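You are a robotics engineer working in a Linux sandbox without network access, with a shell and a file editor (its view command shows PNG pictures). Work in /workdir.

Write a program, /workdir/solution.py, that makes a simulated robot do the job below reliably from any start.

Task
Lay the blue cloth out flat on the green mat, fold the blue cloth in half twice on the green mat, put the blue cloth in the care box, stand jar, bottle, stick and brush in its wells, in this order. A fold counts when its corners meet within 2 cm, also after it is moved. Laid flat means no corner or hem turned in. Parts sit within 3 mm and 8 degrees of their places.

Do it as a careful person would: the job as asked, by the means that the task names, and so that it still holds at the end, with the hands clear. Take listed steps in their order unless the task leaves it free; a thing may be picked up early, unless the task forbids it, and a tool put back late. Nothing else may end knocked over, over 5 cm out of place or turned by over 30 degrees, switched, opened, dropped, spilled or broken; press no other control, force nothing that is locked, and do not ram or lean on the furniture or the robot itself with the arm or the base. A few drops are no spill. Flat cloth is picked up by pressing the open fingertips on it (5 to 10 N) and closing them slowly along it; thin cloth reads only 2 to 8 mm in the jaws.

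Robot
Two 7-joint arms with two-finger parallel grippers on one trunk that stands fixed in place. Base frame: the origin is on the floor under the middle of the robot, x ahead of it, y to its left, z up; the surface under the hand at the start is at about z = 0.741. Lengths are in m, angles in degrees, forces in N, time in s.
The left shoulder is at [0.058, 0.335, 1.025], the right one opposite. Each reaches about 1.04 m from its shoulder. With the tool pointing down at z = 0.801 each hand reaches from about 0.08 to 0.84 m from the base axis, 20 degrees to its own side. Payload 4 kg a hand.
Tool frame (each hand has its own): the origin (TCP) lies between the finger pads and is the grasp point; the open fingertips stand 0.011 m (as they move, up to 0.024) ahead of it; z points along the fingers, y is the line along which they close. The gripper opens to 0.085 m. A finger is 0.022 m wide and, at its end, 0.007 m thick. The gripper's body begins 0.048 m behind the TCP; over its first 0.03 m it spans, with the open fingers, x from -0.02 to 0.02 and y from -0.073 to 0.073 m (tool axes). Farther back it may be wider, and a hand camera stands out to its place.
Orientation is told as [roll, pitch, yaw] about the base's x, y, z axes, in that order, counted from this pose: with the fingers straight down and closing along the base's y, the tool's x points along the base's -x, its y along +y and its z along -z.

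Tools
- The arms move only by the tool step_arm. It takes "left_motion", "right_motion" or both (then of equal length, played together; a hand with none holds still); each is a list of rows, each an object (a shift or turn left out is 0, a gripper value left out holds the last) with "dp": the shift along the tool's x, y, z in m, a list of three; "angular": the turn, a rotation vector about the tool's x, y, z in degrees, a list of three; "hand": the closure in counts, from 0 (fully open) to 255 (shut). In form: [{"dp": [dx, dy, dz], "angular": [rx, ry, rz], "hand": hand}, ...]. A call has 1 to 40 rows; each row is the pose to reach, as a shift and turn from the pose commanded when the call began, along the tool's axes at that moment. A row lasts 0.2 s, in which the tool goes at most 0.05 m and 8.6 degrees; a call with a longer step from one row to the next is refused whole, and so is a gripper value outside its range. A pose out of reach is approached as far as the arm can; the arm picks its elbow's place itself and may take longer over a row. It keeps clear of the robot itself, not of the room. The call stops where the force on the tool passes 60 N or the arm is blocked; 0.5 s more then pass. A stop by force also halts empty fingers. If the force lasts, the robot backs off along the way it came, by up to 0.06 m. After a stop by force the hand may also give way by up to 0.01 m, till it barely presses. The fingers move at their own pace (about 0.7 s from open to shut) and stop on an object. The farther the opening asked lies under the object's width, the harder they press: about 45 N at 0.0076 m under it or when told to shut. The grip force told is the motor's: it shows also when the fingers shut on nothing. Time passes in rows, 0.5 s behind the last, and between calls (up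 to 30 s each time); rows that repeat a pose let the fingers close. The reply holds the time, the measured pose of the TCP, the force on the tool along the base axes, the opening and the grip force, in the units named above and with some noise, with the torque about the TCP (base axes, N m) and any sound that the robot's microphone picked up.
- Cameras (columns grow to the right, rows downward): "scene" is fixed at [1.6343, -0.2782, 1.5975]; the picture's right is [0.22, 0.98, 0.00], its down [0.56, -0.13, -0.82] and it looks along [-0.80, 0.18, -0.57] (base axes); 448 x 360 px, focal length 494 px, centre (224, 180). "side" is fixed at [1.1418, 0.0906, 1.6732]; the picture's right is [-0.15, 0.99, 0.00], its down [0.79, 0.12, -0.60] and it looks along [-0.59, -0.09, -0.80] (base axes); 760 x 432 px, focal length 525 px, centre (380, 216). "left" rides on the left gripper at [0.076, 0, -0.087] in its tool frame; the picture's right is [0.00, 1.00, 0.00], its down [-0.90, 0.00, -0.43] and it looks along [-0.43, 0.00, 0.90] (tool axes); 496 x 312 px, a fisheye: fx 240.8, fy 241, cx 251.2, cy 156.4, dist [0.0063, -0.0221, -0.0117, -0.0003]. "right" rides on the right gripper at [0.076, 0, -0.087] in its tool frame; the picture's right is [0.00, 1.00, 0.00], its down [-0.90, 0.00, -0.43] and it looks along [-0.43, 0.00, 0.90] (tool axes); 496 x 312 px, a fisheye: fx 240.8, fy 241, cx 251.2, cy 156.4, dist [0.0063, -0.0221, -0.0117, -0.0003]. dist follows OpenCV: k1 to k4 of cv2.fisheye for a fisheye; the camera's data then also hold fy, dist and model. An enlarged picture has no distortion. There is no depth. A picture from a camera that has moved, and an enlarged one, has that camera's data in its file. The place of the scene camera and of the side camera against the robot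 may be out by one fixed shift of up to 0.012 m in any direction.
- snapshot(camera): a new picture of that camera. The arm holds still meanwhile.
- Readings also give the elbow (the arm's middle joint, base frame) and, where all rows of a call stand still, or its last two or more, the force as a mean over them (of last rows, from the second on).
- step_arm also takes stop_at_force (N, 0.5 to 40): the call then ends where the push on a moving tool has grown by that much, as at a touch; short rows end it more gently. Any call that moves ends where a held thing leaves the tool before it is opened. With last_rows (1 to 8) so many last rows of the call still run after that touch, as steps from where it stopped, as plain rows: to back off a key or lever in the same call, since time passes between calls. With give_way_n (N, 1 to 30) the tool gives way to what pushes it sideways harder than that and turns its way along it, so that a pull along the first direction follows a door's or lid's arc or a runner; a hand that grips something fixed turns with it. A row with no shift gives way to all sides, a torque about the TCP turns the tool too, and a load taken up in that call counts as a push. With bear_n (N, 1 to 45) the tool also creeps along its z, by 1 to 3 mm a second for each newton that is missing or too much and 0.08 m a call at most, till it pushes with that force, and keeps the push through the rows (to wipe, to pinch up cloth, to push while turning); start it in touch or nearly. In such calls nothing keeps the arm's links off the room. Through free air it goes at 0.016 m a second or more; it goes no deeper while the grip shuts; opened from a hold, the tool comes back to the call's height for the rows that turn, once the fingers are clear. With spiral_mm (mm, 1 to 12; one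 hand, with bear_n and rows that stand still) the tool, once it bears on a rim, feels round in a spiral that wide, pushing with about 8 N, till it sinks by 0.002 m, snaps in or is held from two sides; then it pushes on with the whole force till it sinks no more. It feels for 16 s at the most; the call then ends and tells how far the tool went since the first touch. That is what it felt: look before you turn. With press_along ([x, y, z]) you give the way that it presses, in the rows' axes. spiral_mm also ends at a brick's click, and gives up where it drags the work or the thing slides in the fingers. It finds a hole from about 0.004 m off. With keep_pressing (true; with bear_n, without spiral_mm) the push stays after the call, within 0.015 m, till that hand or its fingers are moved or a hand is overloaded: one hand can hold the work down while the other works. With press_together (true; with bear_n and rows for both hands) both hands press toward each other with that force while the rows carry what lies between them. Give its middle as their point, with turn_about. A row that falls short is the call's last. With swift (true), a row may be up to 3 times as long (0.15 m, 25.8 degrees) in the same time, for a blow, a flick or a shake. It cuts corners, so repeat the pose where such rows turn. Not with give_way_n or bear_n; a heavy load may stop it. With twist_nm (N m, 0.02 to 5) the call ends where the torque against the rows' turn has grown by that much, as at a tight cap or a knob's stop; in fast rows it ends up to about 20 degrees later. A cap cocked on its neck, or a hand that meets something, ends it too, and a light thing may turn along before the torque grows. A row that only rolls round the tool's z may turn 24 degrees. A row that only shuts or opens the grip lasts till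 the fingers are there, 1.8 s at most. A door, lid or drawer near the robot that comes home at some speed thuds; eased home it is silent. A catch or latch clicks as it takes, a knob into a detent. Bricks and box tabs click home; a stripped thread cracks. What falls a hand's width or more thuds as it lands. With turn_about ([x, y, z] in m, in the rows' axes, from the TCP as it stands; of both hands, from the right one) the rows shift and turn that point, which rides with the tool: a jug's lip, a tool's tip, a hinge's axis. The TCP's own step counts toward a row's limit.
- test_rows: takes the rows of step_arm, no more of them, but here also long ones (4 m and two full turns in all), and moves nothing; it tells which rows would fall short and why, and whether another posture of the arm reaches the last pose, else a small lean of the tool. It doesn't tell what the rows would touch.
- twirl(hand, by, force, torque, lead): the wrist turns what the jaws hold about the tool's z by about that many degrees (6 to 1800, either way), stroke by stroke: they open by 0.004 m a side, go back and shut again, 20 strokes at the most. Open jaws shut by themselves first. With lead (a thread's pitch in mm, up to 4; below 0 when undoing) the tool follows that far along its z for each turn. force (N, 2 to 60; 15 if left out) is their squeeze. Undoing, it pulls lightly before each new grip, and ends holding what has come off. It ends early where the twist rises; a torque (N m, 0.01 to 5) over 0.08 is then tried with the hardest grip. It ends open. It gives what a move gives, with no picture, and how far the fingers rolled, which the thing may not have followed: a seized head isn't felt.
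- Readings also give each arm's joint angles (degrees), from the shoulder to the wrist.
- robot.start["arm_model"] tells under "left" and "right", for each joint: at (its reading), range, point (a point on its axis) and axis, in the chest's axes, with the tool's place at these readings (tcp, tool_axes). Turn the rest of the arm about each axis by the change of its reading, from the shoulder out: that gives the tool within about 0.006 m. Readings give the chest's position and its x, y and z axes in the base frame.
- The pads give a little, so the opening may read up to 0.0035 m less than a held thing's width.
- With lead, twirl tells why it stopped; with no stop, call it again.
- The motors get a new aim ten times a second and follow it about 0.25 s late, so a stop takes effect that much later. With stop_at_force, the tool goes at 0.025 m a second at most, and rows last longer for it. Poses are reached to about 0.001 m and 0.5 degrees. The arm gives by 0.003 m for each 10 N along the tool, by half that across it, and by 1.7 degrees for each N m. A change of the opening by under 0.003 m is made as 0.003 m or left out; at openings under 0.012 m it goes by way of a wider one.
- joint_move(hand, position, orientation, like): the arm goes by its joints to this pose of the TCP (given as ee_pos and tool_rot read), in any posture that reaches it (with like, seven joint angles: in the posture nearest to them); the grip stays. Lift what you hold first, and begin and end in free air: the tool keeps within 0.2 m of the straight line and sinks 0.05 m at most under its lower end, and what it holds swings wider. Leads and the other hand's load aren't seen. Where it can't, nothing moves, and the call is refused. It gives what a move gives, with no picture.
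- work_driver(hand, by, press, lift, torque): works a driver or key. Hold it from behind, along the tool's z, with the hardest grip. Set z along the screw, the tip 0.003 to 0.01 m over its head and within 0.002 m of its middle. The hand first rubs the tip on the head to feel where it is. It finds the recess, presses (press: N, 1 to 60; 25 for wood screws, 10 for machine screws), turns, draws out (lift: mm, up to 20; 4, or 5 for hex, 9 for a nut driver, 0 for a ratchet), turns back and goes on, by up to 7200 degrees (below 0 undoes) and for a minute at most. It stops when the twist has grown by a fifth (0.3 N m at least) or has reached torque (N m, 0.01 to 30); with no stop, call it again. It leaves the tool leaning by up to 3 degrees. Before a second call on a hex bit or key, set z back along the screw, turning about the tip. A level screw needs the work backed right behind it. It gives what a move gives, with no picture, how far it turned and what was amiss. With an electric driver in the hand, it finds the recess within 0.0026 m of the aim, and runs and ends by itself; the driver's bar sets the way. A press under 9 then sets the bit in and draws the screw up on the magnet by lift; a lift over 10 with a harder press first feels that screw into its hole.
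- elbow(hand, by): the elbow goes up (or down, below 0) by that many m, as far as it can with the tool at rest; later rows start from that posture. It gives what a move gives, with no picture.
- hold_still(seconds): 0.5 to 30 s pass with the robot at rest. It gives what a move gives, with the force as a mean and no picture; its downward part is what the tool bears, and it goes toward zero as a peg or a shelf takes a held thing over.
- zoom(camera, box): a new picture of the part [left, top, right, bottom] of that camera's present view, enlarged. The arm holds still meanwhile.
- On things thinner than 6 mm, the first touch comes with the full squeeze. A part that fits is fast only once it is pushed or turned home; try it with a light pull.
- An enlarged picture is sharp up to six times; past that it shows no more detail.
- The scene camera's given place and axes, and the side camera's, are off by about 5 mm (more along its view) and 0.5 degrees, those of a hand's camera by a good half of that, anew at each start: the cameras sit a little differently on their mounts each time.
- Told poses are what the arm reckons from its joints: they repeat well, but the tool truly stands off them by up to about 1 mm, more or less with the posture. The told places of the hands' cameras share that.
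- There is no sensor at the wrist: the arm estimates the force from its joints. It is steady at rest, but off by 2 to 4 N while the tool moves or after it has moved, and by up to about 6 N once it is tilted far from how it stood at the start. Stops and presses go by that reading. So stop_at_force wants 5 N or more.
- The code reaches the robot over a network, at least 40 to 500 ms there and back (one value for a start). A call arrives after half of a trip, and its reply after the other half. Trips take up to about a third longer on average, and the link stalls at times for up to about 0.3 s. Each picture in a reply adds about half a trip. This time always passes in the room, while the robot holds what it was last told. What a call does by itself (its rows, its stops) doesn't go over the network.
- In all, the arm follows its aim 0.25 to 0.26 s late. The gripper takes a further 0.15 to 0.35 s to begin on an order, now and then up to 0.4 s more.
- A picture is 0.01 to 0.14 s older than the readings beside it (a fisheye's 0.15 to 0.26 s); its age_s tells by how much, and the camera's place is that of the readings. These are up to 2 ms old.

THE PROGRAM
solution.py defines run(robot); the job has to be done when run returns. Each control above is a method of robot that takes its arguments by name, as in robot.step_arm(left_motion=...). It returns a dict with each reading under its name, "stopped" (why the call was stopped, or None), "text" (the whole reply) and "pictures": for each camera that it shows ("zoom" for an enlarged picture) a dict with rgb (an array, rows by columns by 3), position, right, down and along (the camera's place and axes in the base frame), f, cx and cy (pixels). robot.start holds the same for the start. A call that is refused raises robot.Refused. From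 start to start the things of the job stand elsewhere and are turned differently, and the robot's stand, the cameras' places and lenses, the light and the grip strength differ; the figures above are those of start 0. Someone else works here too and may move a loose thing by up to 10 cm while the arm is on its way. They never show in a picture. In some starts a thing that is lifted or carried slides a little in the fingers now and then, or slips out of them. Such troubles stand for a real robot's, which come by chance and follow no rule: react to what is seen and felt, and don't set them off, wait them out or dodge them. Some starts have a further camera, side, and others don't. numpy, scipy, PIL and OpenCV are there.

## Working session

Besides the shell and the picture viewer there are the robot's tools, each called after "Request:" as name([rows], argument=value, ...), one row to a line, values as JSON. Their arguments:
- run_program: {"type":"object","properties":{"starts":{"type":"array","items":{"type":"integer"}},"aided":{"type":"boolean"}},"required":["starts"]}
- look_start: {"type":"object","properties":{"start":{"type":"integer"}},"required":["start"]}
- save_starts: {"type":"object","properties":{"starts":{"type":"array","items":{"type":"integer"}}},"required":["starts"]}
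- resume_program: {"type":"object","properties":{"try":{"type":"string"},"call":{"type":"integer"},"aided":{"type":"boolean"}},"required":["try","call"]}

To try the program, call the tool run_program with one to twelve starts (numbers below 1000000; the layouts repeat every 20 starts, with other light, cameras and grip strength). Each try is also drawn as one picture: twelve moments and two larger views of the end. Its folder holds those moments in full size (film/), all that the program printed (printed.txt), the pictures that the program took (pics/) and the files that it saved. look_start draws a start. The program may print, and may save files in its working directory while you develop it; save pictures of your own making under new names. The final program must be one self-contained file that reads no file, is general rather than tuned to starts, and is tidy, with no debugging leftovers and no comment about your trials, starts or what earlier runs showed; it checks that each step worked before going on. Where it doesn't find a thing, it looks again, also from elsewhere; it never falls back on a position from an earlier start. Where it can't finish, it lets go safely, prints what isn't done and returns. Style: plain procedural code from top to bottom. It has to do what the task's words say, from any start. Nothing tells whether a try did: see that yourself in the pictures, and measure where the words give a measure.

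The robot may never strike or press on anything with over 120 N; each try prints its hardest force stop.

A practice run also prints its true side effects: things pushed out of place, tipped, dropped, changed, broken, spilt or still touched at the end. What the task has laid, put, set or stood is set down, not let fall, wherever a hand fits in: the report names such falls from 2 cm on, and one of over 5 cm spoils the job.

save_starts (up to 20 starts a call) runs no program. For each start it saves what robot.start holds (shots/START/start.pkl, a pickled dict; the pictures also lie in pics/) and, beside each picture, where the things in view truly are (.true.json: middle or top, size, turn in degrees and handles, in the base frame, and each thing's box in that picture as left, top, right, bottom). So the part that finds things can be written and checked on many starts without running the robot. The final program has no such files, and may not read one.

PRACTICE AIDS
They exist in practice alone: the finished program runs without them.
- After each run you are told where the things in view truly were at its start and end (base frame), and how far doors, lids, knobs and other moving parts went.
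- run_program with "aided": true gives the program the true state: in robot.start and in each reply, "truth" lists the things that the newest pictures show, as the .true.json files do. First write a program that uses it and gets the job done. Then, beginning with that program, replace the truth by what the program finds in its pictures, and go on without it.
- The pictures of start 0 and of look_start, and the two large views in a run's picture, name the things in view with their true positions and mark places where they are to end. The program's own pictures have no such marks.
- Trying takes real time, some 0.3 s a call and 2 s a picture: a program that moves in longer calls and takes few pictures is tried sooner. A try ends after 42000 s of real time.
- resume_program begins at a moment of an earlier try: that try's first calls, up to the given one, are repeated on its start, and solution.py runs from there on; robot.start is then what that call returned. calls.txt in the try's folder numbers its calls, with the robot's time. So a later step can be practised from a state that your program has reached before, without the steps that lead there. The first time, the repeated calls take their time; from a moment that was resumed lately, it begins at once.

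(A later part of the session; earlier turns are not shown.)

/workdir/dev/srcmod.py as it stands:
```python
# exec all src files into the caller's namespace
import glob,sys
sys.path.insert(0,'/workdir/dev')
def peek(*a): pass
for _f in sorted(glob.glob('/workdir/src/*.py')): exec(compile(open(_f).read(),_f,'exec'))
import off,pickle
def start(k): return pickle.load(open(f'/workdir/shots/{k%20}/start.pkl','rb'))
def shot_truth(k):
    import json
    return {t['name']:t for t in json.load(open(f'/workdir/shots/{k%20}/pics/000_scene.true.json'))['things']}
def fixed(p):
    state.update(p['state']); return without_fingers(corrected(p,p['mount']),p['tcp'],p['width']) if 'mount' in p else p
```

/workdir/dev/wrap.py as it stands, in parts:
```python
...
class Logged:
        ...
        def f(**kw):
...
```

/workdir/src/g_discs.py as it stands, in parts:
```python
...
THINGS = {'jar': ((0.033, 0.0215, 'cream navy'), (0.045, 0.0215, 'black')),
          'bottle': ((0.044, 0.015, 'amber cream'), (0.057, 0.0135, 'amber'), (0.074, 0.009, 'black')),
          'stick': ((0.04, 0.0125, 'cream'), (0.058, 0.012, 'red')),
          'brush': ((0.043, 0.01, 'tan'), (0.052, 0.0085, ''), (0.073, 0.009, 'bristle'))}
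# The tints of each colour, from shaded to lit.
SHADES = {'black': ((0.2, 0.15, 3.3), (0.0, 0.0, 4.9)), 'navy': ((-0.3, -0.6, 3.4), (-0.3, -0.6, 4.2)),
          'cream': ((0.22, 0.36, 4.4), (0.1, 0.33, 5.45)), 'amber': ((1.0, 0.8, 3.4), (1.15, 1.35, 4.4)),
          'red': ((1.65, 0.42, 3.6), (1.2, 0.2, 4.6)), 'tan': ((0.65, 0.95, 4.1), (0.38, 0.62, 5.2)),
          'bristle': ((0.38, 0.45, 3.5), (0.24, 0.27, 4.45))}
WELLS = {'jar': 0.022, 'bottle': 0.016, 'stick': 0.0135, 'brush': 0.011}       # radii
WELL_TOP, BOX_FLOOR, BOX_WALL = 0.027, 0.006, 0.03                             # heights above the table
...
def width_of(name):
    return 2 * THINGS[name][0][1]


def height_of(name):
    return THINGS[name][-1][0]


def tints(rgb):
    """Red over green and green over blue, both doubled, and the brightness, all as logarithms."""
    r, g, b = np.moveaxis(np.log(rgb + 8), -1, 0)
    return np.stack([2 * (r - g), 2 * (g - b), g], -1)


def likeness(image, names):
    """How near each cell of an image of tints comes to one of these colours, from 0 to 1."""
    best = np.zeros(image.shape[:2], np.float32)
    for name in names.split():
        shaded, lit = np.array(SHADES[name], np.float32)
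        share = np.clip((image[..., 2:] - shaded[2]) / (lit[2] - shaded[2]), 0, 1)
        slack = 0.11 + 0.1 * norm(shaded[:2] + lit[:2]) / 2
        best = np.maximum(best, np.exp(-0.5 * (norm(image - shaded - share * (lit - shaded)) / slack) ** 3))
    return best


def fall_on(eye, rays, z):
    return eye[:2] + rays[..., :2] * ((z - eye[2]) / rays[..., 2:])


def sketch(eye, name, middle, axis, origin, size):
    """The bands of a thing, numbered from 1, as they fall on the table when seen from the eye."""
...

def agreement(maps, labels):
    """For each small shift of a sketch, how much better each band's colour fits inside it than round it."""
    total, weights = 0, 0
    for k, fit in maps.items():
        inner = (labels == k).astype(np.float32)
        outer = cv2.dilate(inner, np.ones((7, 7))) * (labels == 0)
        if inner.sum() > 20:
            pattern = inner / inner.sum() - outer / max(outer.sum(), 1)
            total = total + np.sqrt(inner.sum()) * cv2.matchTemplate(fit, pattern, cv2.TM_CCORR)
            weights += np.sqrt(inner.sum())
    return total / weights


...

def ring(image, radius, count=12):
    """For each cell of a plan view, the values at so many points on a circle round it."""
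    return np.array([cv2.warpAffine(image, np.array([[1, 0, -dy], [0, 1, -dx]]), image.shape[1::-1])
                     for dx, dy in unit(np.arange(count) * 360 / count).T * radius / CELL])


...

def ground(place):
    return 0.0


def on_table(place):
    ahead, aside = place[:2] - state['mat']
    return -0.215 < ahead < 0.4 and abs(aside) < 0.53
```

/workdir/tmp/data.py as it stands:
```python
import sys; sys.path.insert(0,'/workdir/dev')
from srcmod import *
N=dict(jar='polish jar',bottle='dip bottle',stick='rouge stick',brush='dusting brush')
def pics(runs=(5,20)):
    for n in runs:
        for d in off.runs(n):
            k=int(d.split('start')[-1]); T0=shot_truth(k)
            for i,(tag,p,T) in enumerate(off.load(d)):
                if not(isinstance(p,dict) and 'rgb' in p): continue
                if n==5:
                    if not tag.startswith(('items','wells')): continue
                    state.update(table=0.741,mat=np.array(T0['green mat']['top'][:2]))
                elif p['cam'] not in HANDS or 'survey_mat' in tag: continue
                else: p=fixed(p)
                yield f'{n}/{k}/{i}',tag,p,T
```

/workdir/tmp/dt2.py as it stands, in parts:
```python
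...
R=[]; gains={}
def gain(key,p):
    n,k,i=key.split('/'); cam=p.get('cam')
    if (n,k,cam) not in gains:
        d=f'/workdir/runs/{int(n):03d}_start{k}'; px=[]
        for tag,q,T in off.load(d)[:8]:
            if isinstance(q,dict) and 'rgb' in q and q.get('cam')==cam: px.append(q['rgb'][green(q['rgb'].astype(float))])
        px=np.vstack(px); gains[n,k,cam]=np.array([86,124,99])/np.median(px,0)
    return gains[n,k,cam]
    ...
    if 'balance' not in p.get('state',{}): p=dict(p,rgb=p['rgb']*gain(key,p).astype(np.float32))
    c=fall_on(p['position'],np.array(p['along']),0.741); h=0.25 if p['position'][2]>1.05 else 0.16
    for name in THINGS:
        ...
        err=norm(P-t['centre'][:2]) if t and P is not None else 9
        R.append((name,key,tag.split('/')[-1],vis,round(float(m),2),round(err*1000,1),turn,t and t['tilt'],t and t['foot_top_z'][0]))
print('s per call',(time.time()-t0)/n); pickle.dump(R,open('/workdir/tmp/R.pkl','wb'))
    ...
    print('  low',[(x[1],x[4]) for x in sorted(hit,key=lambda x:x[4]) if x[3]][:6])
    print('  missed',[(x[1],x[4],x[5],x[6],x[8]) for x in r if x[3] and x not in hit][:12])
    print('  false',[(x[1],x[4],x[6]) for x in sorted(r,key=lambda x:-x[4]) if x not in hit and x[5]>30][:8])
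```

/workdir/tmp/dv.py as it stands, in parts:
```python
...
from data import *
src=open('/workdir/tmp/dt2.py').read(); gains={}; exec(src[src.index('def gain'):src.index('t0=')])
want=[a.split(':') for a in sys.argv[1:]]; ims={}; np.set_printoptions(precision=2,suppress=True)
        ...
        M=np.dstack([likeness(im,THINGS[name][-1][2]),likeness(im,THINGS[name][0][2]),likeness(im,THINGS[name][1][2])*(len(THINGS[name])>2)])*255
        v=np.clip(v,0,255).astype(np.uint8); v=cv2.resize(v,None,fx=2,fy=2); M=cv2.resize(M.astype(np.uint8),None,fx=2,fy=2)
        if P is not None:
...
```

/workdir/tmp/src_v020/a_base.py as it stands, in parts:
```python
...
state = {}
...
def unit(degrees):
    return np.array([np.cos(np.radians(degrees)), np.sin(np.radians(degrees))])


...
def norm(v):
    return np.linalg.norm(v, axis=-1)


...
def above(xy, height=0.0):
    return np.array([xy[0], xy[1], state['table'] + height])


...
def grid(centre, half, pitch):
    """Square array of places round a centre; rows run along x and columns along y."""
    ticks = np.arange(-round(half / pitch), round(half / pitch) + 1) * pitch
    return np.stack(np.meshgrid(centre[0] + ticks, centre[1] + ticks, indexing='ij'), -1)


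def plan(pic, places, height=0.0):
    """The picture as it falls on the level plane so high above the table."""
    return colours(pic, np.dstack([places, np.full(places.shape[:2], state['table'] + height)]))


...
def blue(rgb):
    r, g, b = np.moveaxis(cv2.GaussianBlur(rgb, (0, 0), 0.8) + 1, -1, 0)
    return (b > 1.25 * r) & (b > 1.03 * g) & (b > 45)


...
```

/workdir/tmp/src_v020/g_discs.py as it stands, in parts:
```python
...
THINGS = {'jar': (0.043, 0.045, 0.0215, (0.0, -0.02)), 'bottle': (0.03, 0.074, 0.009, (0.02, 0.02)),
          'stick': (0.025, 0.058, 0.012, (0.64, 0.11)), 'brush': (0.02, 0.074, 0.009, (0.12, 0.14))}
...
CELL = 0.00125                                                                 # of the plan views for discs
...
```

View /workdir/tmp/t.png

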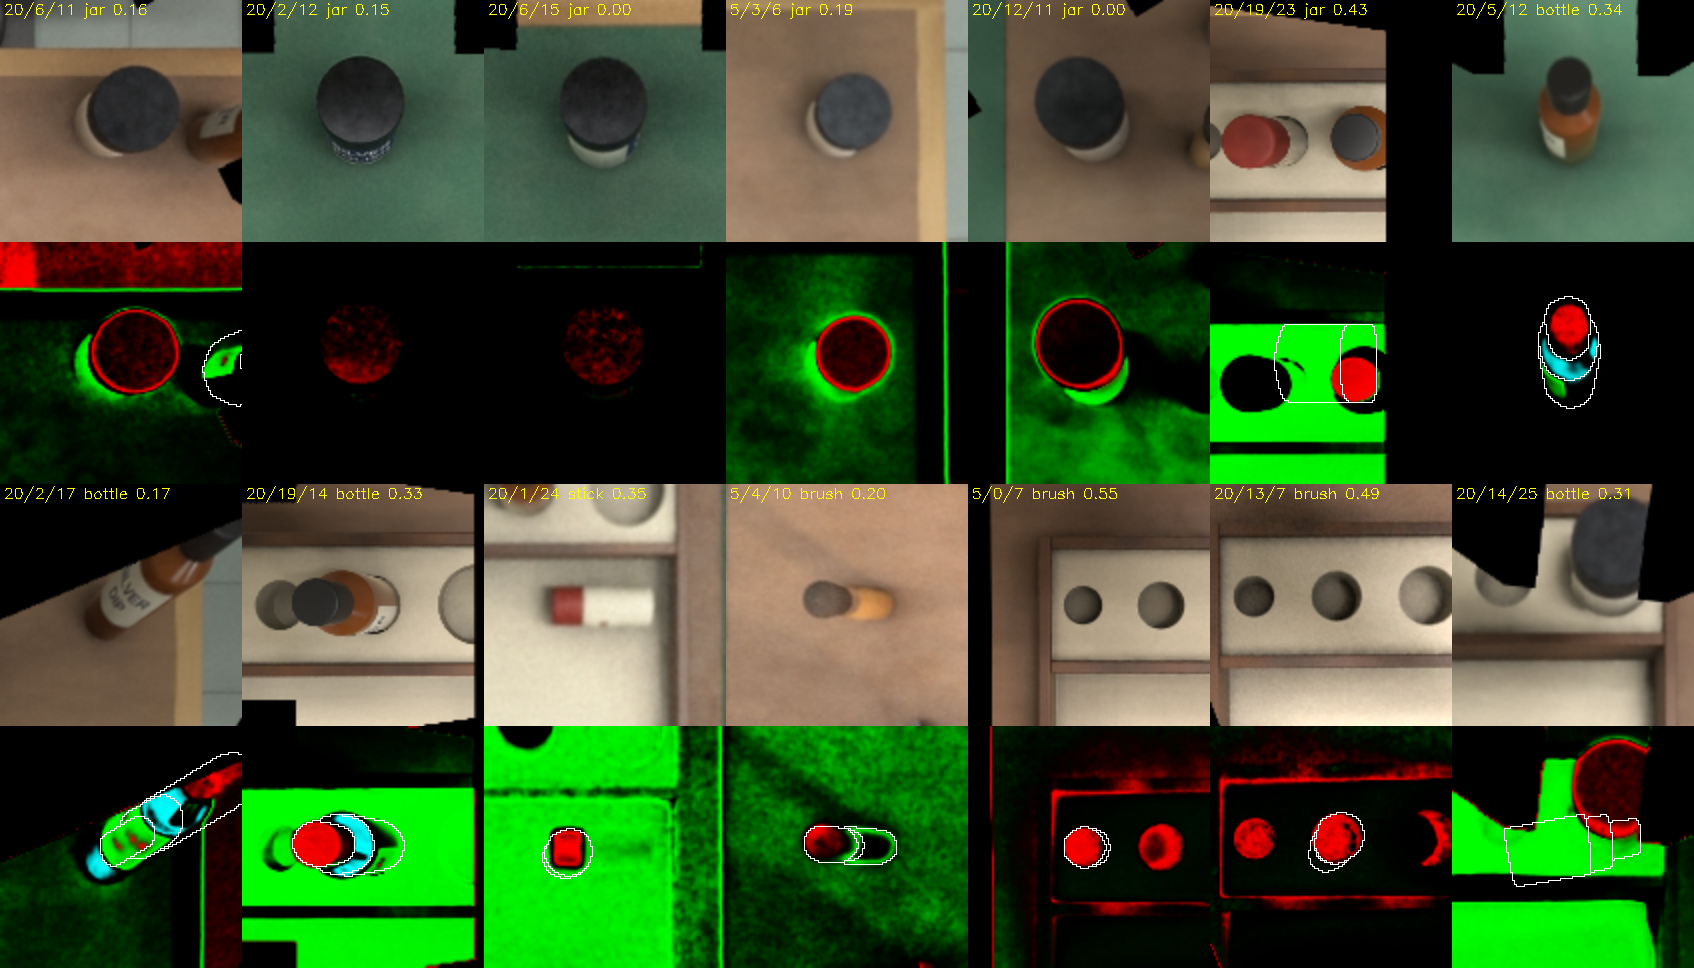

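```bash
cd /workdir && cat > tmp/cs2.py <<'E'
import sys,collections; sys.path.insert(0,'/workdir/tmp')
from data import *
src=open('/workdir/tmp/dt2.py').read(); gains={}; exec(src[src.index('def gain'):src.index('t0=')])
S=collections.defaultdict(list); rng=np.random.default_rng(0)
def add(k,v,n=40):
    v=v[v.min(-1)>0]
    if len(v): S[k].append(tints(v[rng.integers(len(v),size=n)]))
for key,tag,p,T in pics():
    if 'put_in' in tag or (key.startswith('20') and int(key.split('/')[2])>24): continue
    p=dict(p,rgb=p['rgb']*gain(key,p).astype(np.float32)); eye=p['position']
    for name in THINGS:
        t=T.get(N[name])
        if not t or t['foot_top_z'][0]>0.745 or t['tilt']>10: continue
        C=np.array(t['centre']); c=fall_on(eye,C-eye,state['table']); G=grid(c,0.09,CELL); v=cv2.GaussianBlur(plan(p,G),(0,0),0.7)
        L=sketch(eye,name,C,np.array([0,0,1.]),G[0,0],len(G)); ok=ndimage.binary_erosion(plan(p,G).min(-1)>0,iterations=3)
        for k in range(1,len(THINGS[name])+1): add(f'{name}{k}',v[ndimage.binary_erosion(L==k,iterations=3)&ok])
        out=ndimage.binary_dilation(L>0,iterations=14)&~ndimage.binary_dilation(L>0,iterations=6)&ok; rel=G-state['mat']
        add('wood',v[out&(rel[...,1]>0.22)&(rel[...,1]<0.48)&(rel[...,0]>-0.19)]); add('mat',v[out&(np.abs(rel).max(-1)<0.2)])
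    add('cloth',p['rgb'][ndimage.binary_erosion(blue(p['rgb']),iterations=4)])
    if 'box' in tag or 'wells' in tag:
        b=state['mat']+[0.005,-0.345]; add('liner',plan(p,grid(b,0.09,0.004),0.006).reshape(-1,3))
np.set_printoptions(precision=2,suppress=True,linewidth=200)
from matplotlib import pyplot as _p if False else None
E
sed -i '$d' tmp/cs2.py; cat >> tmp/cs2.py <<'E'
for k in sorted(S):
    v=np.vstack(S[k]); v=v[np.argsort(v[:,2])]; print(f'{k:8s}{len(v):6d}',*[f'{np.median(c,0)}~{np.round(np.subtract(*np.percentile(c[:,:2],[84,16],axis=0))/2,2)}' for c in np.split(v,(np.array([.08,.35,.65,.92])*len(v)).astype(int))])
E
python3 tmp/cs2.py
```

```text
bottle1   2800 [0.78 0.75 3.88]~[0.14 0.16] [0.68 0.7  4.25]~[0.18 0.11] [0.65 0.63 4.45]~[0.28 0.12] [0.26 0.33 4.75]~[0.19 0.11] [0.04 0.26 5.05]~[0.1  0.06]
bottle2   2760 [1.03 1.16 3.93]~[0.09 0.18] [1.07 1.23 4.13]~[0.07 0.17] [1.07 1.28 4.25]~[0.07 0.16] [1.07 1.2  4.35]~[0.08 0.21] [1.05 1.05 4.54]~[0.26 0.53]
bottle3   2800 [0.22 0.22 3.5 ]~[0.16 0.12] [0.08 0.15 3.79]~[0.2  0.13] [0.06 0.06 4.32]~[0.13 0.08] [0.04 0.03 4.74]~[0.04 0.02] [0.03 0.03 4.95]~[0.03 0.01]
brush1    2360 [0.61 0.86 4.12]~[0.04 0.08] [0.58 0.82 4.3 ]~[0.07 0.1 ] [0.57 0.82 4.45]~[0.06 0.08] [0.54 0.76 4.63]~[0.05 0.09] [0.55 0.77 4.85]~[0.1  0.13]
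brush2     240 [0.42 0.47 4.16]~[0. 0.] [0.42 0.52 4.26]~[0.04 0.06] [0.5  0.59 4.55]~[0.05 0.02] [0.49 0.6  4.6 ]~[0.04 0.02] [0.5  0.59 4.62]~[0.03 0.05]
brush3    2440 [0.3  0.41 3.61]~[0.08 0.07] [0.26 0.32 4.09]~[0.08 0.07] [0.24 0.29 4.39]~[0.05 0.04] [0.24 0.28 4.54]~[0.05 0.02] [0.31 0.3  4.68]~[0.1  0.08]
cloth     2640 [-0.6  -0.5   4.19]~[0.25 0.11] [-0.6  -0.39  4.91]~[0.08 0.07] [-0.6  -0.42  5.07]~[0.06 0.05] [-0.56 -0.41  5.2 ]~[0.09 0.05] [-0.5  -0.37  5.3 ]~[0.12 0.06]
jar1      2360 [ 0.17 -0.    4.05]~[0.18 0.32] [0.23 0.3  4.4 ]~[0.34 0.2 ] [0.3  0.33 4.64]~[0.12 0.06] [0.25 0.32 4.8 ]~[0.25 0.05] [0.17 0.28 5.  ]~[0.06 0.04]
jar2      3000 [-0.03  0.02  3.6 ]~[0.08 0.07] [-0.04 -0.02  3.97]~[0.05 0.07] [-0.03 -0.05  4.39]~[0.03 0.02] [-0.02 -0.06  4.77]~[0.03 0.02] [-0.03 -0.06  5.01]~[0.02 0.02]
liner     3840 [0.14 0.28 5.17]~[0.05 0.03] [0.13 0.27 5.34]~[0.04 0.03] [0.12 0.26 5.43]~[0.04 0.06] [0.11 0.26 5.5 ]~[0.04 0.05] [0.09 0.25 5.6 ]~[0.07 0.04]
mat       1920 [-0.65  0.46  4.28]~[0.04 0.03] [-0.65  0.42  4.56]~[0.04 0.02] [-0.67  0.41  4.71]~[0.06 0.02] [-0.66  0.41  4.83]~[0.05 0.01] [-0.63  0.41  4.91]~[0.04 0.01]
stick1    2560 [0.21 0.36 4.31]~[0.09 0.1 ] [0.27 0.4  4.54]~[0.08 0.05] [0.25 0.39 4.7 ]~[0.07 0.04] [0.21 0.36 4.82]~[0.09 0.04] [0.1  0.33 5.13]~[0.11 0.07]
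stick2    2680 [1.64 0.45 3.63]~[0.11 0.08] [1.5  0.34 4.02]~[0.17 0.1 ] [1.34 0.24 4.44]~[0.15 0.05] [1.24 0.2  4.62]~[0.09 0.04] [1.13 0.18 4.75]~[0.32 0.09]
wood     10600 [0.41 0.44 4.4 ]~[0.03 0.04] [0.42 0.43 4.65]~[0.04 0.04] [0.42 0.4  4.84]~[0.04 0.03] [0.42 0.4  4.95]~[0.04 0.03] [0.42 0.4  5.05]~[0.05 0.05]
```

```bash
cd /workdir && python3 - <<'E'
s=open('src/g_discs.py').read()
a=s.index("# The tints of each colour"); b=s.index("WELLS = ")
s=s[:a]+"""# The tints of each colour, from shaded to lit.
SHADES = {'black': ((0.05, 0.06, 3.3), (-0.01, -0.03, 5.0)), 'navy': ((-0.3, -0.4, 3.4), (-0.25, -0.3, 4.3)),
          'cream': ((0.12, 0.36, 4.4), (0.1, 0.28, 5.6)), 'amber': ((0.95, 0.95, 3.6), (1.1, 1.25, 4.5)),
          'red': ((1.65, 0.45, 3.6), (1.15, 0.18, 4.8)), 'tan': ((0.62, 0.88, 4.0), (0.45, 0.7, 5.25)),
          'bristle': ((0.3, 0.4, 3.5), (0.22, 0.26, 4.55)), 'wood': ((0.42, 0.45, 4.3), (0.42, 0.39, 5.2))}
"""+s[b:]
s=s.replace("'amber cream'","'amber tan cream'")
a=s.index("def likeness"); b=s.index("def fall_on")
s=s[:a]+'''def likeness(image, names):
    """How near each cell of an image of tints comes to one of these colours, from 0 to 1."""
    best = 0
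    for name in names.split():
        shaded, lit = np.array(SHADES[name], np.float32)
        share = np.clip((image[..., 2:] - shaded[2]) / (lit[2] - shaded[2]), 0, 1)
        slack = 0.09 + 0.08 * norm(shaded[:2])
        best = np.maximum(best, np.exp(-0.5 * (norm(image - shaded - share * (lit - shaded)) / slack) ** 2))
    return best


'''+s[b:]
a=s.index("def agreement"); b=s.index("def ring")
s=s[:a]+'''def agreement(maps, labels, play):
    """For each small shift of a sketch, how well each band's colour fills it and keeps within it."""
    x, y, columns, rows = cv2.boundingRect(cv2.dilate(labels[play:-play, play:-play], np.ones((7, 7))))
    labels = labels[y + play:y + play + rows, x + play:x + play + columns]
    total, weights = 0, 1e-6
    for k, fit in maps.items():
        inner = (labels == k).astype(np.float32)
        outer = cv2.dilate(inner, np.ones((7, 7))) * (labels == 0)
        if inner.sum() > 20:
            pattern = inner / inner.sum() - 0.6 * outer / max(outer.sum(), 1)
            merit = cv2.matchTemplate(fit[y:y + rows + 2 * play, x:x + columns + 2 * play], pattern, cv2.TM_CCORR)
            total = total + np.sqrt(inner.sum()) * np.log(np.maximum(merit, 0) + 0.1)
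            weights += np.sqrt(inner.sum())
    return np.exp(total / weights) - 0.1


def find_thing(pic, name, centre, half):
    """The best fit of this thing to the picture: its merit, its middle, and its direction if it lies, else None."""
    eye, reach, play = pic['position'], 90, 8
    places = grid(centre, half + reach * CELL, CELL)
    view = plan(pic, places)
    image = cv2.GaussianBlur(tints(view), (0, 0), 0.7)
    rival = likeness(image, 'wood') + 0.03 + 100 * (view.min(-1) == 0).astype(np.float32)
    maps = {k: likeness(image, band[2]) for k, band in enumerate(THINGS[name], 1) if band[2]}
    maps = {k: fit / (fit + rival) for k, fit in maps.items()}
    size = min(THINGS[name][-1][1], 0.014) / CELL
    blobs = cv2.GaussianBlur(maps[len(THINGS[name])], (0, 0), 0.6 * size)
    blobs -= cv2.GaussianBlur(blobs, (0, 0), 2 * size)
    peaks = np.argwhere((blobs > 0.15) & (blobs == ndimage.maximum_filter(blobs, 21)))
    peaks = [tuple(peak) for peak in peaks if np.abs(places[tuple(peak)] - centre).max() < half - CELL]
    peaks = sorted((peak for peak in peaks if on_table(places[peak])), key=lambda peak: -blobs[peak])[:6]
    best = (0, None, None)
    for turn in (None, *range(0, 360, 10)):
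        axis = np.array([0, 0, 1.0] if turn is None else [*unit(turn), 0])
        head = axis * (height_of(name) / 2 - 0.006)
        for row, column in peaks if best[0] < 0.65 or best[2] is not None else []:
            ray = above(places[row, column]) - eye
            floor = ground(fall_on(eye, ray, state['table'] + WELL_TOP))
            z = floor + (height_of(name) if turn is None else width_of(name)) / 2
            middle = above(fall_on(eye, ray, state['table'] + z + head[2]) - head[:2], z)
            labels = sketch(eye, name, middle, axis, places[row - reach, column - reach], 2 * reach + 1)
            window = np.s_[row - reach:row + reach + 1, column - reach:column + reach + 1]
            merit = agreement({k: fit[window] for k, fit in maps.items()}, labels, play)
            shift = (np.array(np.unravel_index(merit.argmax(), merit.shape)) - play) * CELL
            if merit.max() > best[0] and not (turn is None and floor == WELL_TOP):
                best = (merit.max(), middle[:2] + shift * (eye[2] - middle[2]) / (eye[2] - state['table']), turn)
    return best


'''+s[b:]
s=s.replace("""def ground(place):
    return 0.0
""","""def ground(place):
    ahead,aside=place-state['mat']-[0.005,-0.345]
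    return 0 if abs(aside)>0.107 or not -0.18<ahead<0.107 else WELL_TOP if ahead<-0.103 else BOX_FLOOR
""").replace("return -0.215 < ahead < 0.4 and abs(aside) < 0.53","return -0.26 < ahead < 0.4 and abs(aside) < 0.58")
open('src/g_discs.py','w').write(s)
E
(timeout 550 python3 tmp/dt2.py . '(5,)' > tmp/o5.txt 2>&1 &) ; timeout 550 python3 tmp/dt2.py . '(20,)' | sed 's/np.float64//g'; sleep 5; sed 's/np.float64//g' tmp/o5.txt
```

```text
s per call 0.2964286001568491
jar hits 33 score [0.6  0.6  0.64 0.69 0.78] err [2.7 3.8 4.5]
  low [('20/12/12', 0.6), ('20/12/15', 0.6), ('20/12/18', 0.6), ('20/19/10', 0.61), ('20/12/14', 0.62), ('20/6/10', 0.63)]
  missed [('20/2/14', 0.53, (22.3), 70, 0.75), ('20/6/17', 0.52, (22.2), 70, 0.75), ('20/6/30', 0.58, (131.0), 340, 0.75), ('20/6/33', 0.57, (149.0), 0, 0.75), ('20/6/36', 0.55, (108.2), 350, 0.75), ('20/6/39', 0.57, (150.3), 0, 0.75), ('20/6/42', 0.56, (107.8), 350, 0.75), ('20/12/20', 0.55, (21.8), 70, 0.75), ('20/12/23', 0.5, (22.5), 90, 0.75), ('20/12/24', 0.37, (15.3), 180, 0.75), ('20/12/25', 0.43, (18.4), 110, 0.75), ('20/12/27', 0.55, (114.6), 0, 0.75)]
  false [('20/6/30', 0.58, 340), ('20/1/23', 0.57, 90), ('20/6/33', 0.57, 0), ('20/6/39', 0.57, 0), ('20/6/13', 0.56, 0), ('20/6/42', 0.56, 350), ('20/6/36', 0.55, 350), ('20/8/12', 0.55, 260)]
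bottle hits 32 score [0.5   0.62  0.645 0.67  0.71 ] err [3.3 4.  5.5]
  low [('20/6/11', 0.5), ('20/1/12', 0.62), ('20/14/10', 0.62), ('20/1/10', 0.63), ('20/2/10', 0.63), ('20/13/10', 0.63)]
  missed [('20/1/14', 0.46, (18.3), 290, 0.75), ('20/1/24', 0.43, (19.7), 190, 0.75), ('20/1/30', 0.42, (20.7), 200, 0.75), ('20/1/36', 0.43, (20.5), 190, 0.75), ('20/13/16', 0.46, (18.8), 260, 0.75), ('20/13/24', 0.41, (23.7), 180, 0.75), ('20/19/14', 0.44, (19.9), 260, 0.75), ('20/19/23', 0.44, (23.3), 180, 0.75)]
  false [('20/6/42', 0.31, 50), ('20/13/17', 0.31, 80), ('20/6/15', 0.3, 0), ('20/6/17', 0.3, 180), ('20/6/36', 0.3, 50), ('20/12/27', 0.3, 70), ('20/12/33', 0.3, 290), ('20/13/7', 0.3, 90)]
stick hits 32 score [0.51 0.52 0.62 0.69 0.83] err [2.  3.7 8.4]
  low [('20/1/36', 0.51), ('20/1/24', 0.52), ('20/1/30', 0.52), ('20/19/10', 0.56), ('20/2/10', 0.6), ('20/6/14', 0.6)]
  missed [('20/1/26', 0.58, (42.0), 80, 0.745), ('20/13/24', 0.5, (28.3), 120, 0.75), ('20/19/23', 0.52, (26.9), 60, 0.75)]
  false [('20/1/26', 0.58, 80), ('20/0/10', 0.0, None), ('20/0/11', 0.0, None), ('20/0/12', 0.0, None), ('20/0/13', 0.0, None), ('20/0/15', 0.0, None), ('20/1/6', 0.0, None), ('20/1/7', 0.0, None)]
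brush hits 36 score [0.52   0.5465 0.6325 0.67   0.737 ] err [2.9  3.87 5.9 ]
  low [('20/12/10', 0.52), ('20/1/27', 0.54), ('20/1/33', 0.55), ('20/2/10', 0.55), ('20/1/10', 0.56), ('20/1/15', 0.62)]
  missed []
  false [('20/15/15', 0.57, None), ('20/8/10', 0.49, None), ('20/2/15', 0.48, 240), ('20/12/36', 0.48, 180), ('20/1/21', 0.47, 250), ('20/1/22', 0.47, 250), ('20/5/6', 0.47, None), ('20/6/7', 0.47, 120)]
s per call 0.35795662587597255
jar hits 24 score [0.52  0.543 0.64  0.695 0.804] err [3.15 5.41 6.2 ]
  low [('5/6/10', 0.52), ('5/9/10', 0.54), ('5/17/10', 0.56), ('5/14/10', 0.57), ('5/0/10', 0.58), ('5/4/6', 0.64)]
  missed [('5/0/8', 0.55, (146.3), 180, 0.74), ('5/1/8', 0.59, (175.3), 90, 0.74), ('5/1/10', 0.51, (217.6), None, 0.74), ('5/4/8', 0.62, (199.3), 270, 0.74), ('5/9/8', 0.67, (206.9), 90, 0.74), ('5/10/8', 0.6, (220.8), 90, 0.74), ('5/16/8', 0.58, (267.5), 90, 0.74), ('5/16/10', 0.52, (175.3), None, 0.74), ('5/17/8', 0.64, (235.0), 90, 0.74)]
  false [('5/9/8', 0.67, 90), ('5/17/8', 0.64, 90), ('5/4/8', 0.62, 270), ('5/13/8', 0.61, 90), ('5/0/7', 0.6, 270), ('5/10/8', 0.6, 90), ('5/1/8', 0.59, 90), ('5/16/8', 0.58, 90)]
bottle hits 35 score [0.55  0.57  0.605 0.65  0.68 ] err [3.5  5.54 7.  ]
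  low [('5/4/10', 0.55), ('5/1/10', 0.57), ('5/16/6', 0.57), ('5/6/8', 0.58), ('5/16/10', 0.58), ('5/7/8', 0.59)]
  missed []
  false [('5/16/3', 0.3, 250), ('5/0/7', 0.29, 90), ('5/1/5', 0.29, 270), ('5/16/7', 0.29, 250), ('5/1/3', 0.28, 330), ('5/1/8', 0.28, 80), ('5/3/7', 0.28, 110), ('5/6/5', 0.28, 350)]
stick hits 32 score [0.42  0.42  0.53  0.59  0.692] err [3.45 5.34 6.6 ]
  low [('5/9/8', 0.42), ('5/10/8', 0.42), ('5/13/8', 0.42), ('5/13/10', 0.42), ('5/4/8', 0.47), ('5/6/8', 0.47)]
  missed []
  false [('5/0/3', 0.0, None), ('5/0/5', 0.0, None), ('5/0/7', 0.0, None), ('5/0/9', 0.0, None), ('5/1/3', 0.0, None), ('5/1/5', 0.0, None), ('5/1/7', 0.0, None), ('5/1/9', 0.0, None)]
brush hits 35 score [0.45  0.497 0.59  0.62  0.656] err [3.7  5.96 7.  ]
  low [('5/7/6', 0.45), ('5/4/6', 0.49), ('5/1/6', 0.5), ('5/17/6', 0.54), ('5/13/8', 0.55), ('5/10/6', 0.56)]
  missed [('5/4/10', 0.46, (198.3), 120, 0.74)]
  false [('5/17/7', 0.53, None), ('5/4/5', 0.49, 350), ('5/13/3', 0.49, None), ('5/17/3', 0.49, 240), ('5/7/5', 0.48, 350), ('5/16/5', 0.48, 340), ('5/17/5', 0.48, 340), ('5/0/5', 0.47, 330)]
```

```bash
cd /workdir && sed -i 's/    M=np.dstack.*$//' tmp/dv.py && python3 - <<'E'
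s=open('/workdir/tmp/dv.py').read()
s=s.replace("        v=np.clip(v,0,255)","        f=lambda n:likeness(im,n)/(likeness(im,n)+likeness(im,'wood')+0.03); M=np.dstack([f(THINGS[name][-1][2]),f(THINGS[name][0][2]),f(THINGS[name][1][2])*(len(THINGS[name])>2)])*255\n        v=np.clip(v,0,255)")
open('/workdir/tmp/dv.py','w').write(s)
E
python3 tmp/dv.py 5/9/8:jar:f 5/4/8:jar:f 5/0/7:jar:f 5/1/10:jar:f 20/6/30:jar:f 20/1/23:jar:f 20/6/13:jar:f 20/15/15:brush:f 20/8/10:brush:f 20/2/15:brush:f 5/17/7:brush:f 5/4/5:brush:f 5/4/10:brush:f 20/1/26:stick:f
```

```text
(no output)
```

View /workdir/tmp/t.png

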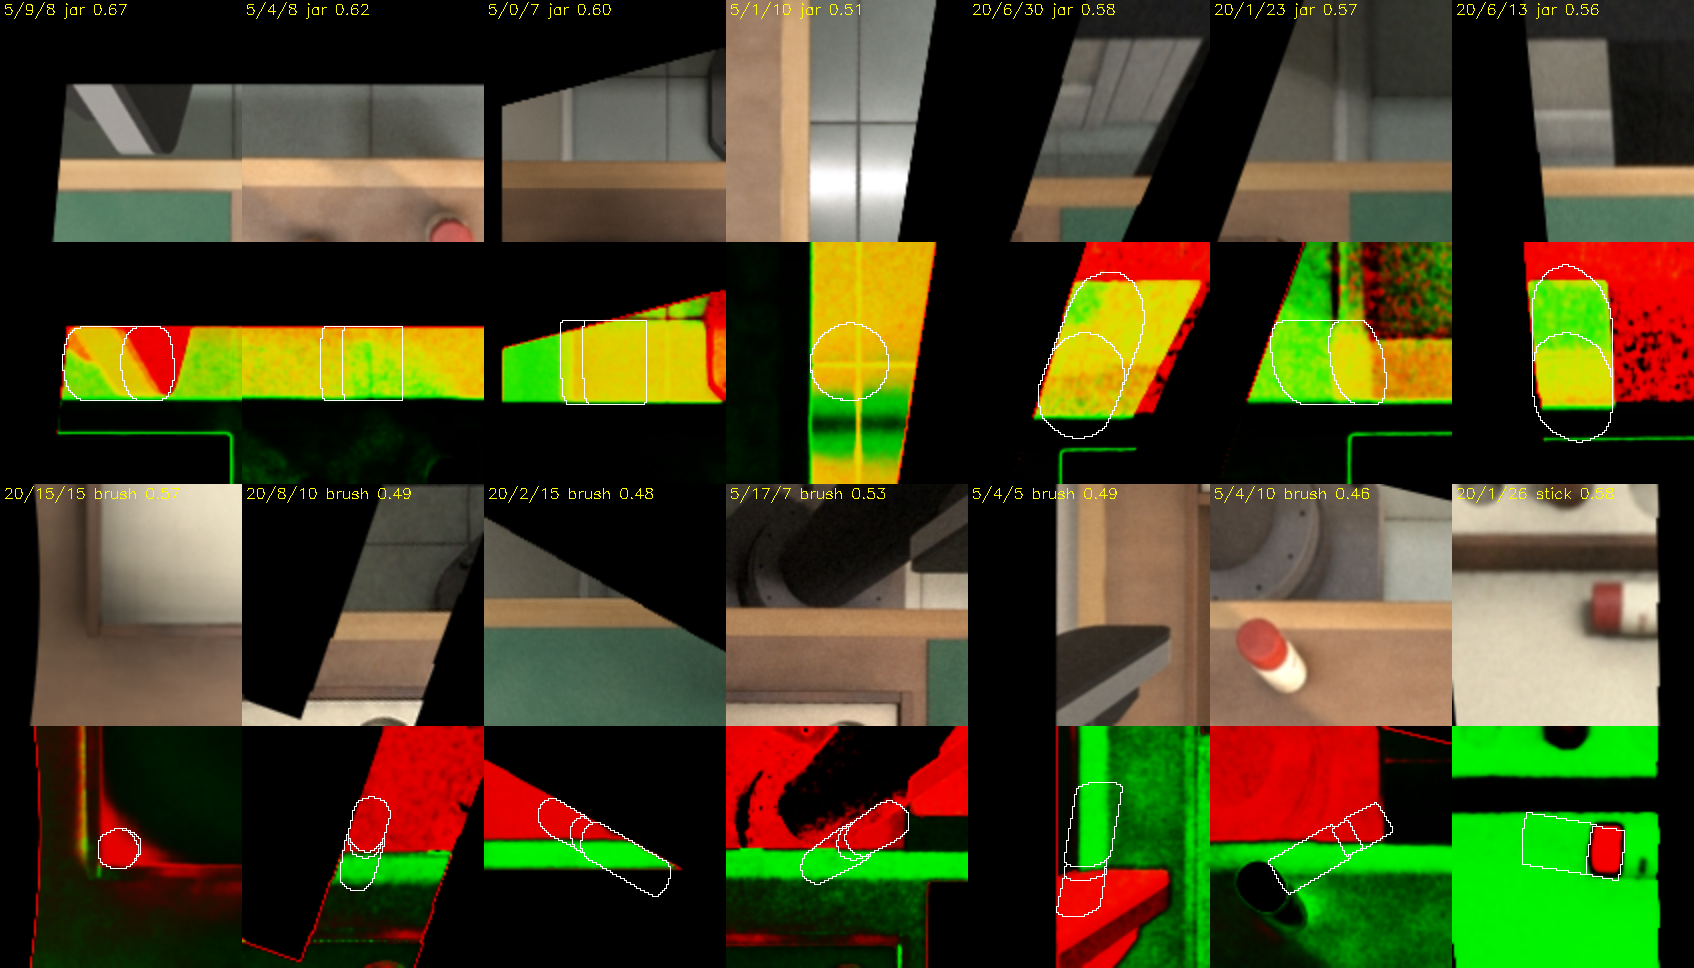

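```bash
cd /workdir && python3 - <<'E'
s=open('src/g_discs.py').read()
s=s.replace("""    rival = likeness(image, 'wood') + 0.03 + 100 * (view.min(-1) == 0).astype(np.float32)
""","""    rival, unseen = likeness(image, 'wood') + 0.03, ndimage.binary_dilation(view.min(-1) == 0, iterations=2)
""")
s=s.replace("maps = {k: fit / (fit + rival) for k, fit in maps.items()}","maps = {k: np.where(unseen, np.float32(0.3), fit / (fit + rival)) for k, fit in maps.items()}")
s=s.replace("pattern = inner / inner.sum() - 0.6 * outer / max(outer.sum(), 1)","pattern = inner / inner.sum() - (1 if k == max(maps) else 0.6) * outer / max(outer.sum(), 1)")
s=s.replace("""    peaks = [tuple(peak) for peak in peaks if np.abs(places[tuple(peak)] - centre).max() < half - CELL]
    peaks = sorted((peak for peak in peaks if on_table(places[peak])), key=lambda peak: -blobs[peak])[:6]
""","""    peaks = [peak for peak in map(tuple, peaks) if np.abs(places[peak] - centre).max() < half - CELL
             and any(on_table(fall_on(eye, above(places[peak]) - eye, state['table'] + z)) for z in (0, 0.07))]
    peaks = sorted(peaks, key=lambda peak: -blobs[peak])[:6]
""")
s=s.replace("""            if merit.max() > best[0] and not (turn is None and floor == WELL_TOP):
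                best = (merit.max(), middle[:2] + shift * (eye[2] - middle[2]) / (eye[2] - state['table']), turn)
""","""            place = middle[:2] + shift * (eye[2] - middle[2]) / (eye[2] - state['table'])
            sound = on_table(place + head[:2]) and on_table(place - head[:2]) and (turn is not None or floor < WELL_TOP)
            if sound and merit.max() > best[0]:
                best = (merit.max(), place, turn)
""")
s=s.replace("return -0.26 < ahead < 0.4 and abs(aside) < 0.58","return -0.212 < ahead < 0.38 and abs(aside) < 0.505")
s=s.replace("best[0] < 0.65","best[0] < 0.55")
open('src/g_discs.py','w').write(s)
t=open('tmp/dt2.py').read()
t=t.replace("if x[3] and x not in hit]","if x[3] and x not in hit and x[8]<0.748]").replace("if x not in hit and x[5]>30]","if x not in hit and x[5]>60]")
open('tmp/dt2.py','w').write(t)
E
(timeout 550 python3 tmp/dt2.py . '(5,)' > tmp/o5.txt 2>&1 &) ; timeout 550 python3 tmp/dt2.py . '(20,)' | sed 's/np.float64//g'; sleep 5; sed 's/np.float64//g' tmp/o5.txt
```

```text
s per call 0.283101019195535
jar hits 33 score [0.6    0.6055 0.64   0.69   0.78  ] err [2.7  3.78 4.5 ]
  low [('20/12/12', 0.6), ('20/12/18', 0.6), ('20/12/15', 0.61), ('20/19/10', 0.61), ('20/12/14', 0.62), ('20/6/10', 0.63)]
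  missed []
  false [('20/1/14', 0.42, 90), ('20/1/36', 0.4, 80), ('20/19/14', 0.4, 130), ('20/19/23', 0.4, 90), ('20/1/24', 0.39, 280), ('20/1/30', 0.39, 80), ('20/13/16', 0.38, 50), ('20/13/24', 0.37, 50)]
bottle hits 32 score [0.44 0.62 0.64 0.66 0.7 ] err [3.2 4.  5.5]
  low [('20/6/11', 0.44), ('20/1/12', 0.62), ('20/14/10', 0.62), ('20/1/10', 0.63), ('20/2/10', 0.63), ('20/13/10', 0.63)]
  missed []
  false [('20/12/24', 0.27, 100), ('20/6/17', 0.26, 180), ('20/14/21', 0.26, 80), ('20/12/23', 0.25, 100), ('20/12/25', 0.25, 100), ('20/14/26', 0.25, 100), ('20/14/30', 0.25, 100), ('20/2/14', 0.24, 100)]
stick hits 31 score [0.51  0.52  0.62  0.685 0.83 ] err [1.65 3.06 7.8 ]
  low [('20/1/36', 0.51), ('20/1/30', 0.52), ('20/6/14', 0.52), ('20/6/21', 0.54), ('20/2/11', 0.55), ('20/19/10', 0.56)]
  missed [('20/1/24', 0.52, (24.5), None, 0.745), ('20/1/26', 0.58, (41.9), 80, 0.745)]
  false [('20/0/12', 0.31, 170), ('20/1/8', 0.29, 210), ('20/6/8', 0.29, 170), ('20/0/13', 0.28, 300), ('20/10/13', 0.28, 300), ('20/0/11', 0.27, 80), ('20/1/9', 0.27, 300), ('20/6/9', 0.27, 310)]
brush hits 36 score [0.46  0.513 0.61  0.64  0.717] err [2.85 3.87 6.9 ]
  low [('20/12/10', 0.46), ('20/2/10', 0.5), ('20/1/27', 0.52), ('20/1/10', 0.53), ('20/1/33', 0.53), ('20/1/15', 0.54)]
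  missed []
  false [('20/12/36', 0.45, 180), ('20/12/26', 0.43, 110), ('20/14/24', 0.43, 190), ('20/5/20', 0.42, None), ('20/14/22', 0.42, 110), ('20/15/15', 0.42, None), ('20/5/8', 0.41, 180), ('20/5/16', 0.4, None)]
s per call 0.26616249836626504
jar hits 33 score [0.38 0.44 0.52 0.66 0.79] err [3.2  5.66 7.8 ]
  low [('5/10/8', 0.38), ('5/0/8', 0.44), ('5/1/10', 0.44), ('5/4/8', 0.45), ('5/1/8', 0.46), ('5/16/8', 0.47)]
  missed []
  false [('5/6/5', 0.37, 160), ('5/14/7', 0.36, 180), ('5/1/7', 0.35, 230), ('5/1/9', 0.35, 270), ('5/3/5', 0.35, 300), ('5/10/7', 0.35, 230), ('5/1/5', 0.34, 270), ('5/9/5', 0.34, 180)]
bottle hits 35 score [0.55  0.57  0.605 0.65  0.68 ] err [3.5  5.54 7.  ]
  low [('5/4/10', 0.55), ('5/1/10', 0.57), ('5/16/6', 0.57), ('5/6/8', 0.58), ('5/16/10', 0.58), ('5/7/8', 0.59)]
  missed []
  false [('5/1/5', 0.24, 290), ('5/1/3', 0.23, 290), ('5/1/9', 0.23, 0), ('5/10/3', 0.23, 290), ('5/10/5', 0.23, 290), ('5/1/7', 0.22, 230), ('5/14/7', 0.22, 220), ('5/7/5', 0.21, 260)]
stick hits 32 score [0.41   0.42   0.5225 0.585  0.683 ] err [3.7  5.34 6.6 ]
  low [('5/13/10', 0.41), ('5/9/8', 0.42), ('5/10/8', 0.42), ('5/13/8', 0.42), ('5/4/8', 0.46), ('5/6/8', 0.47)]
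  missed []
  false [('5/0/3', 0.0, None), ('5/0/5', 0.0, None), ('5/0/7', 0.0, None), ('5/0/9', 0.0, None), ('5/1/3', 0.0, None), ('5/1/5', 0.0, None), ('5/1/7', 0.0, None), ('5/1/9', 0.0, None)]
brush hits 36 score [0.41  0.47  0.56  0.6   0.645] err [3.55 5.95 7.  ]
  low [('5/7/6', 0.41), ('5/4/10', 0.44), ('5/1/6', 0.48), ('5/4/6', 0.48), ('5/9/10', 0.52), ('5/17/6', 0.52)]
  missed []
  false [('5/0/9', 0.45, 0), ('5/13/9', 0.41, 0), ('5/16/9', 0.41, 350), ('5/17/9', 0.41, 0), ('5/0/7', 0.38, 180), ('5/4/9', 0.38, 0), ('5/17/5', 0.38, 210), ('5/17/7', 0.38, 50)]
```

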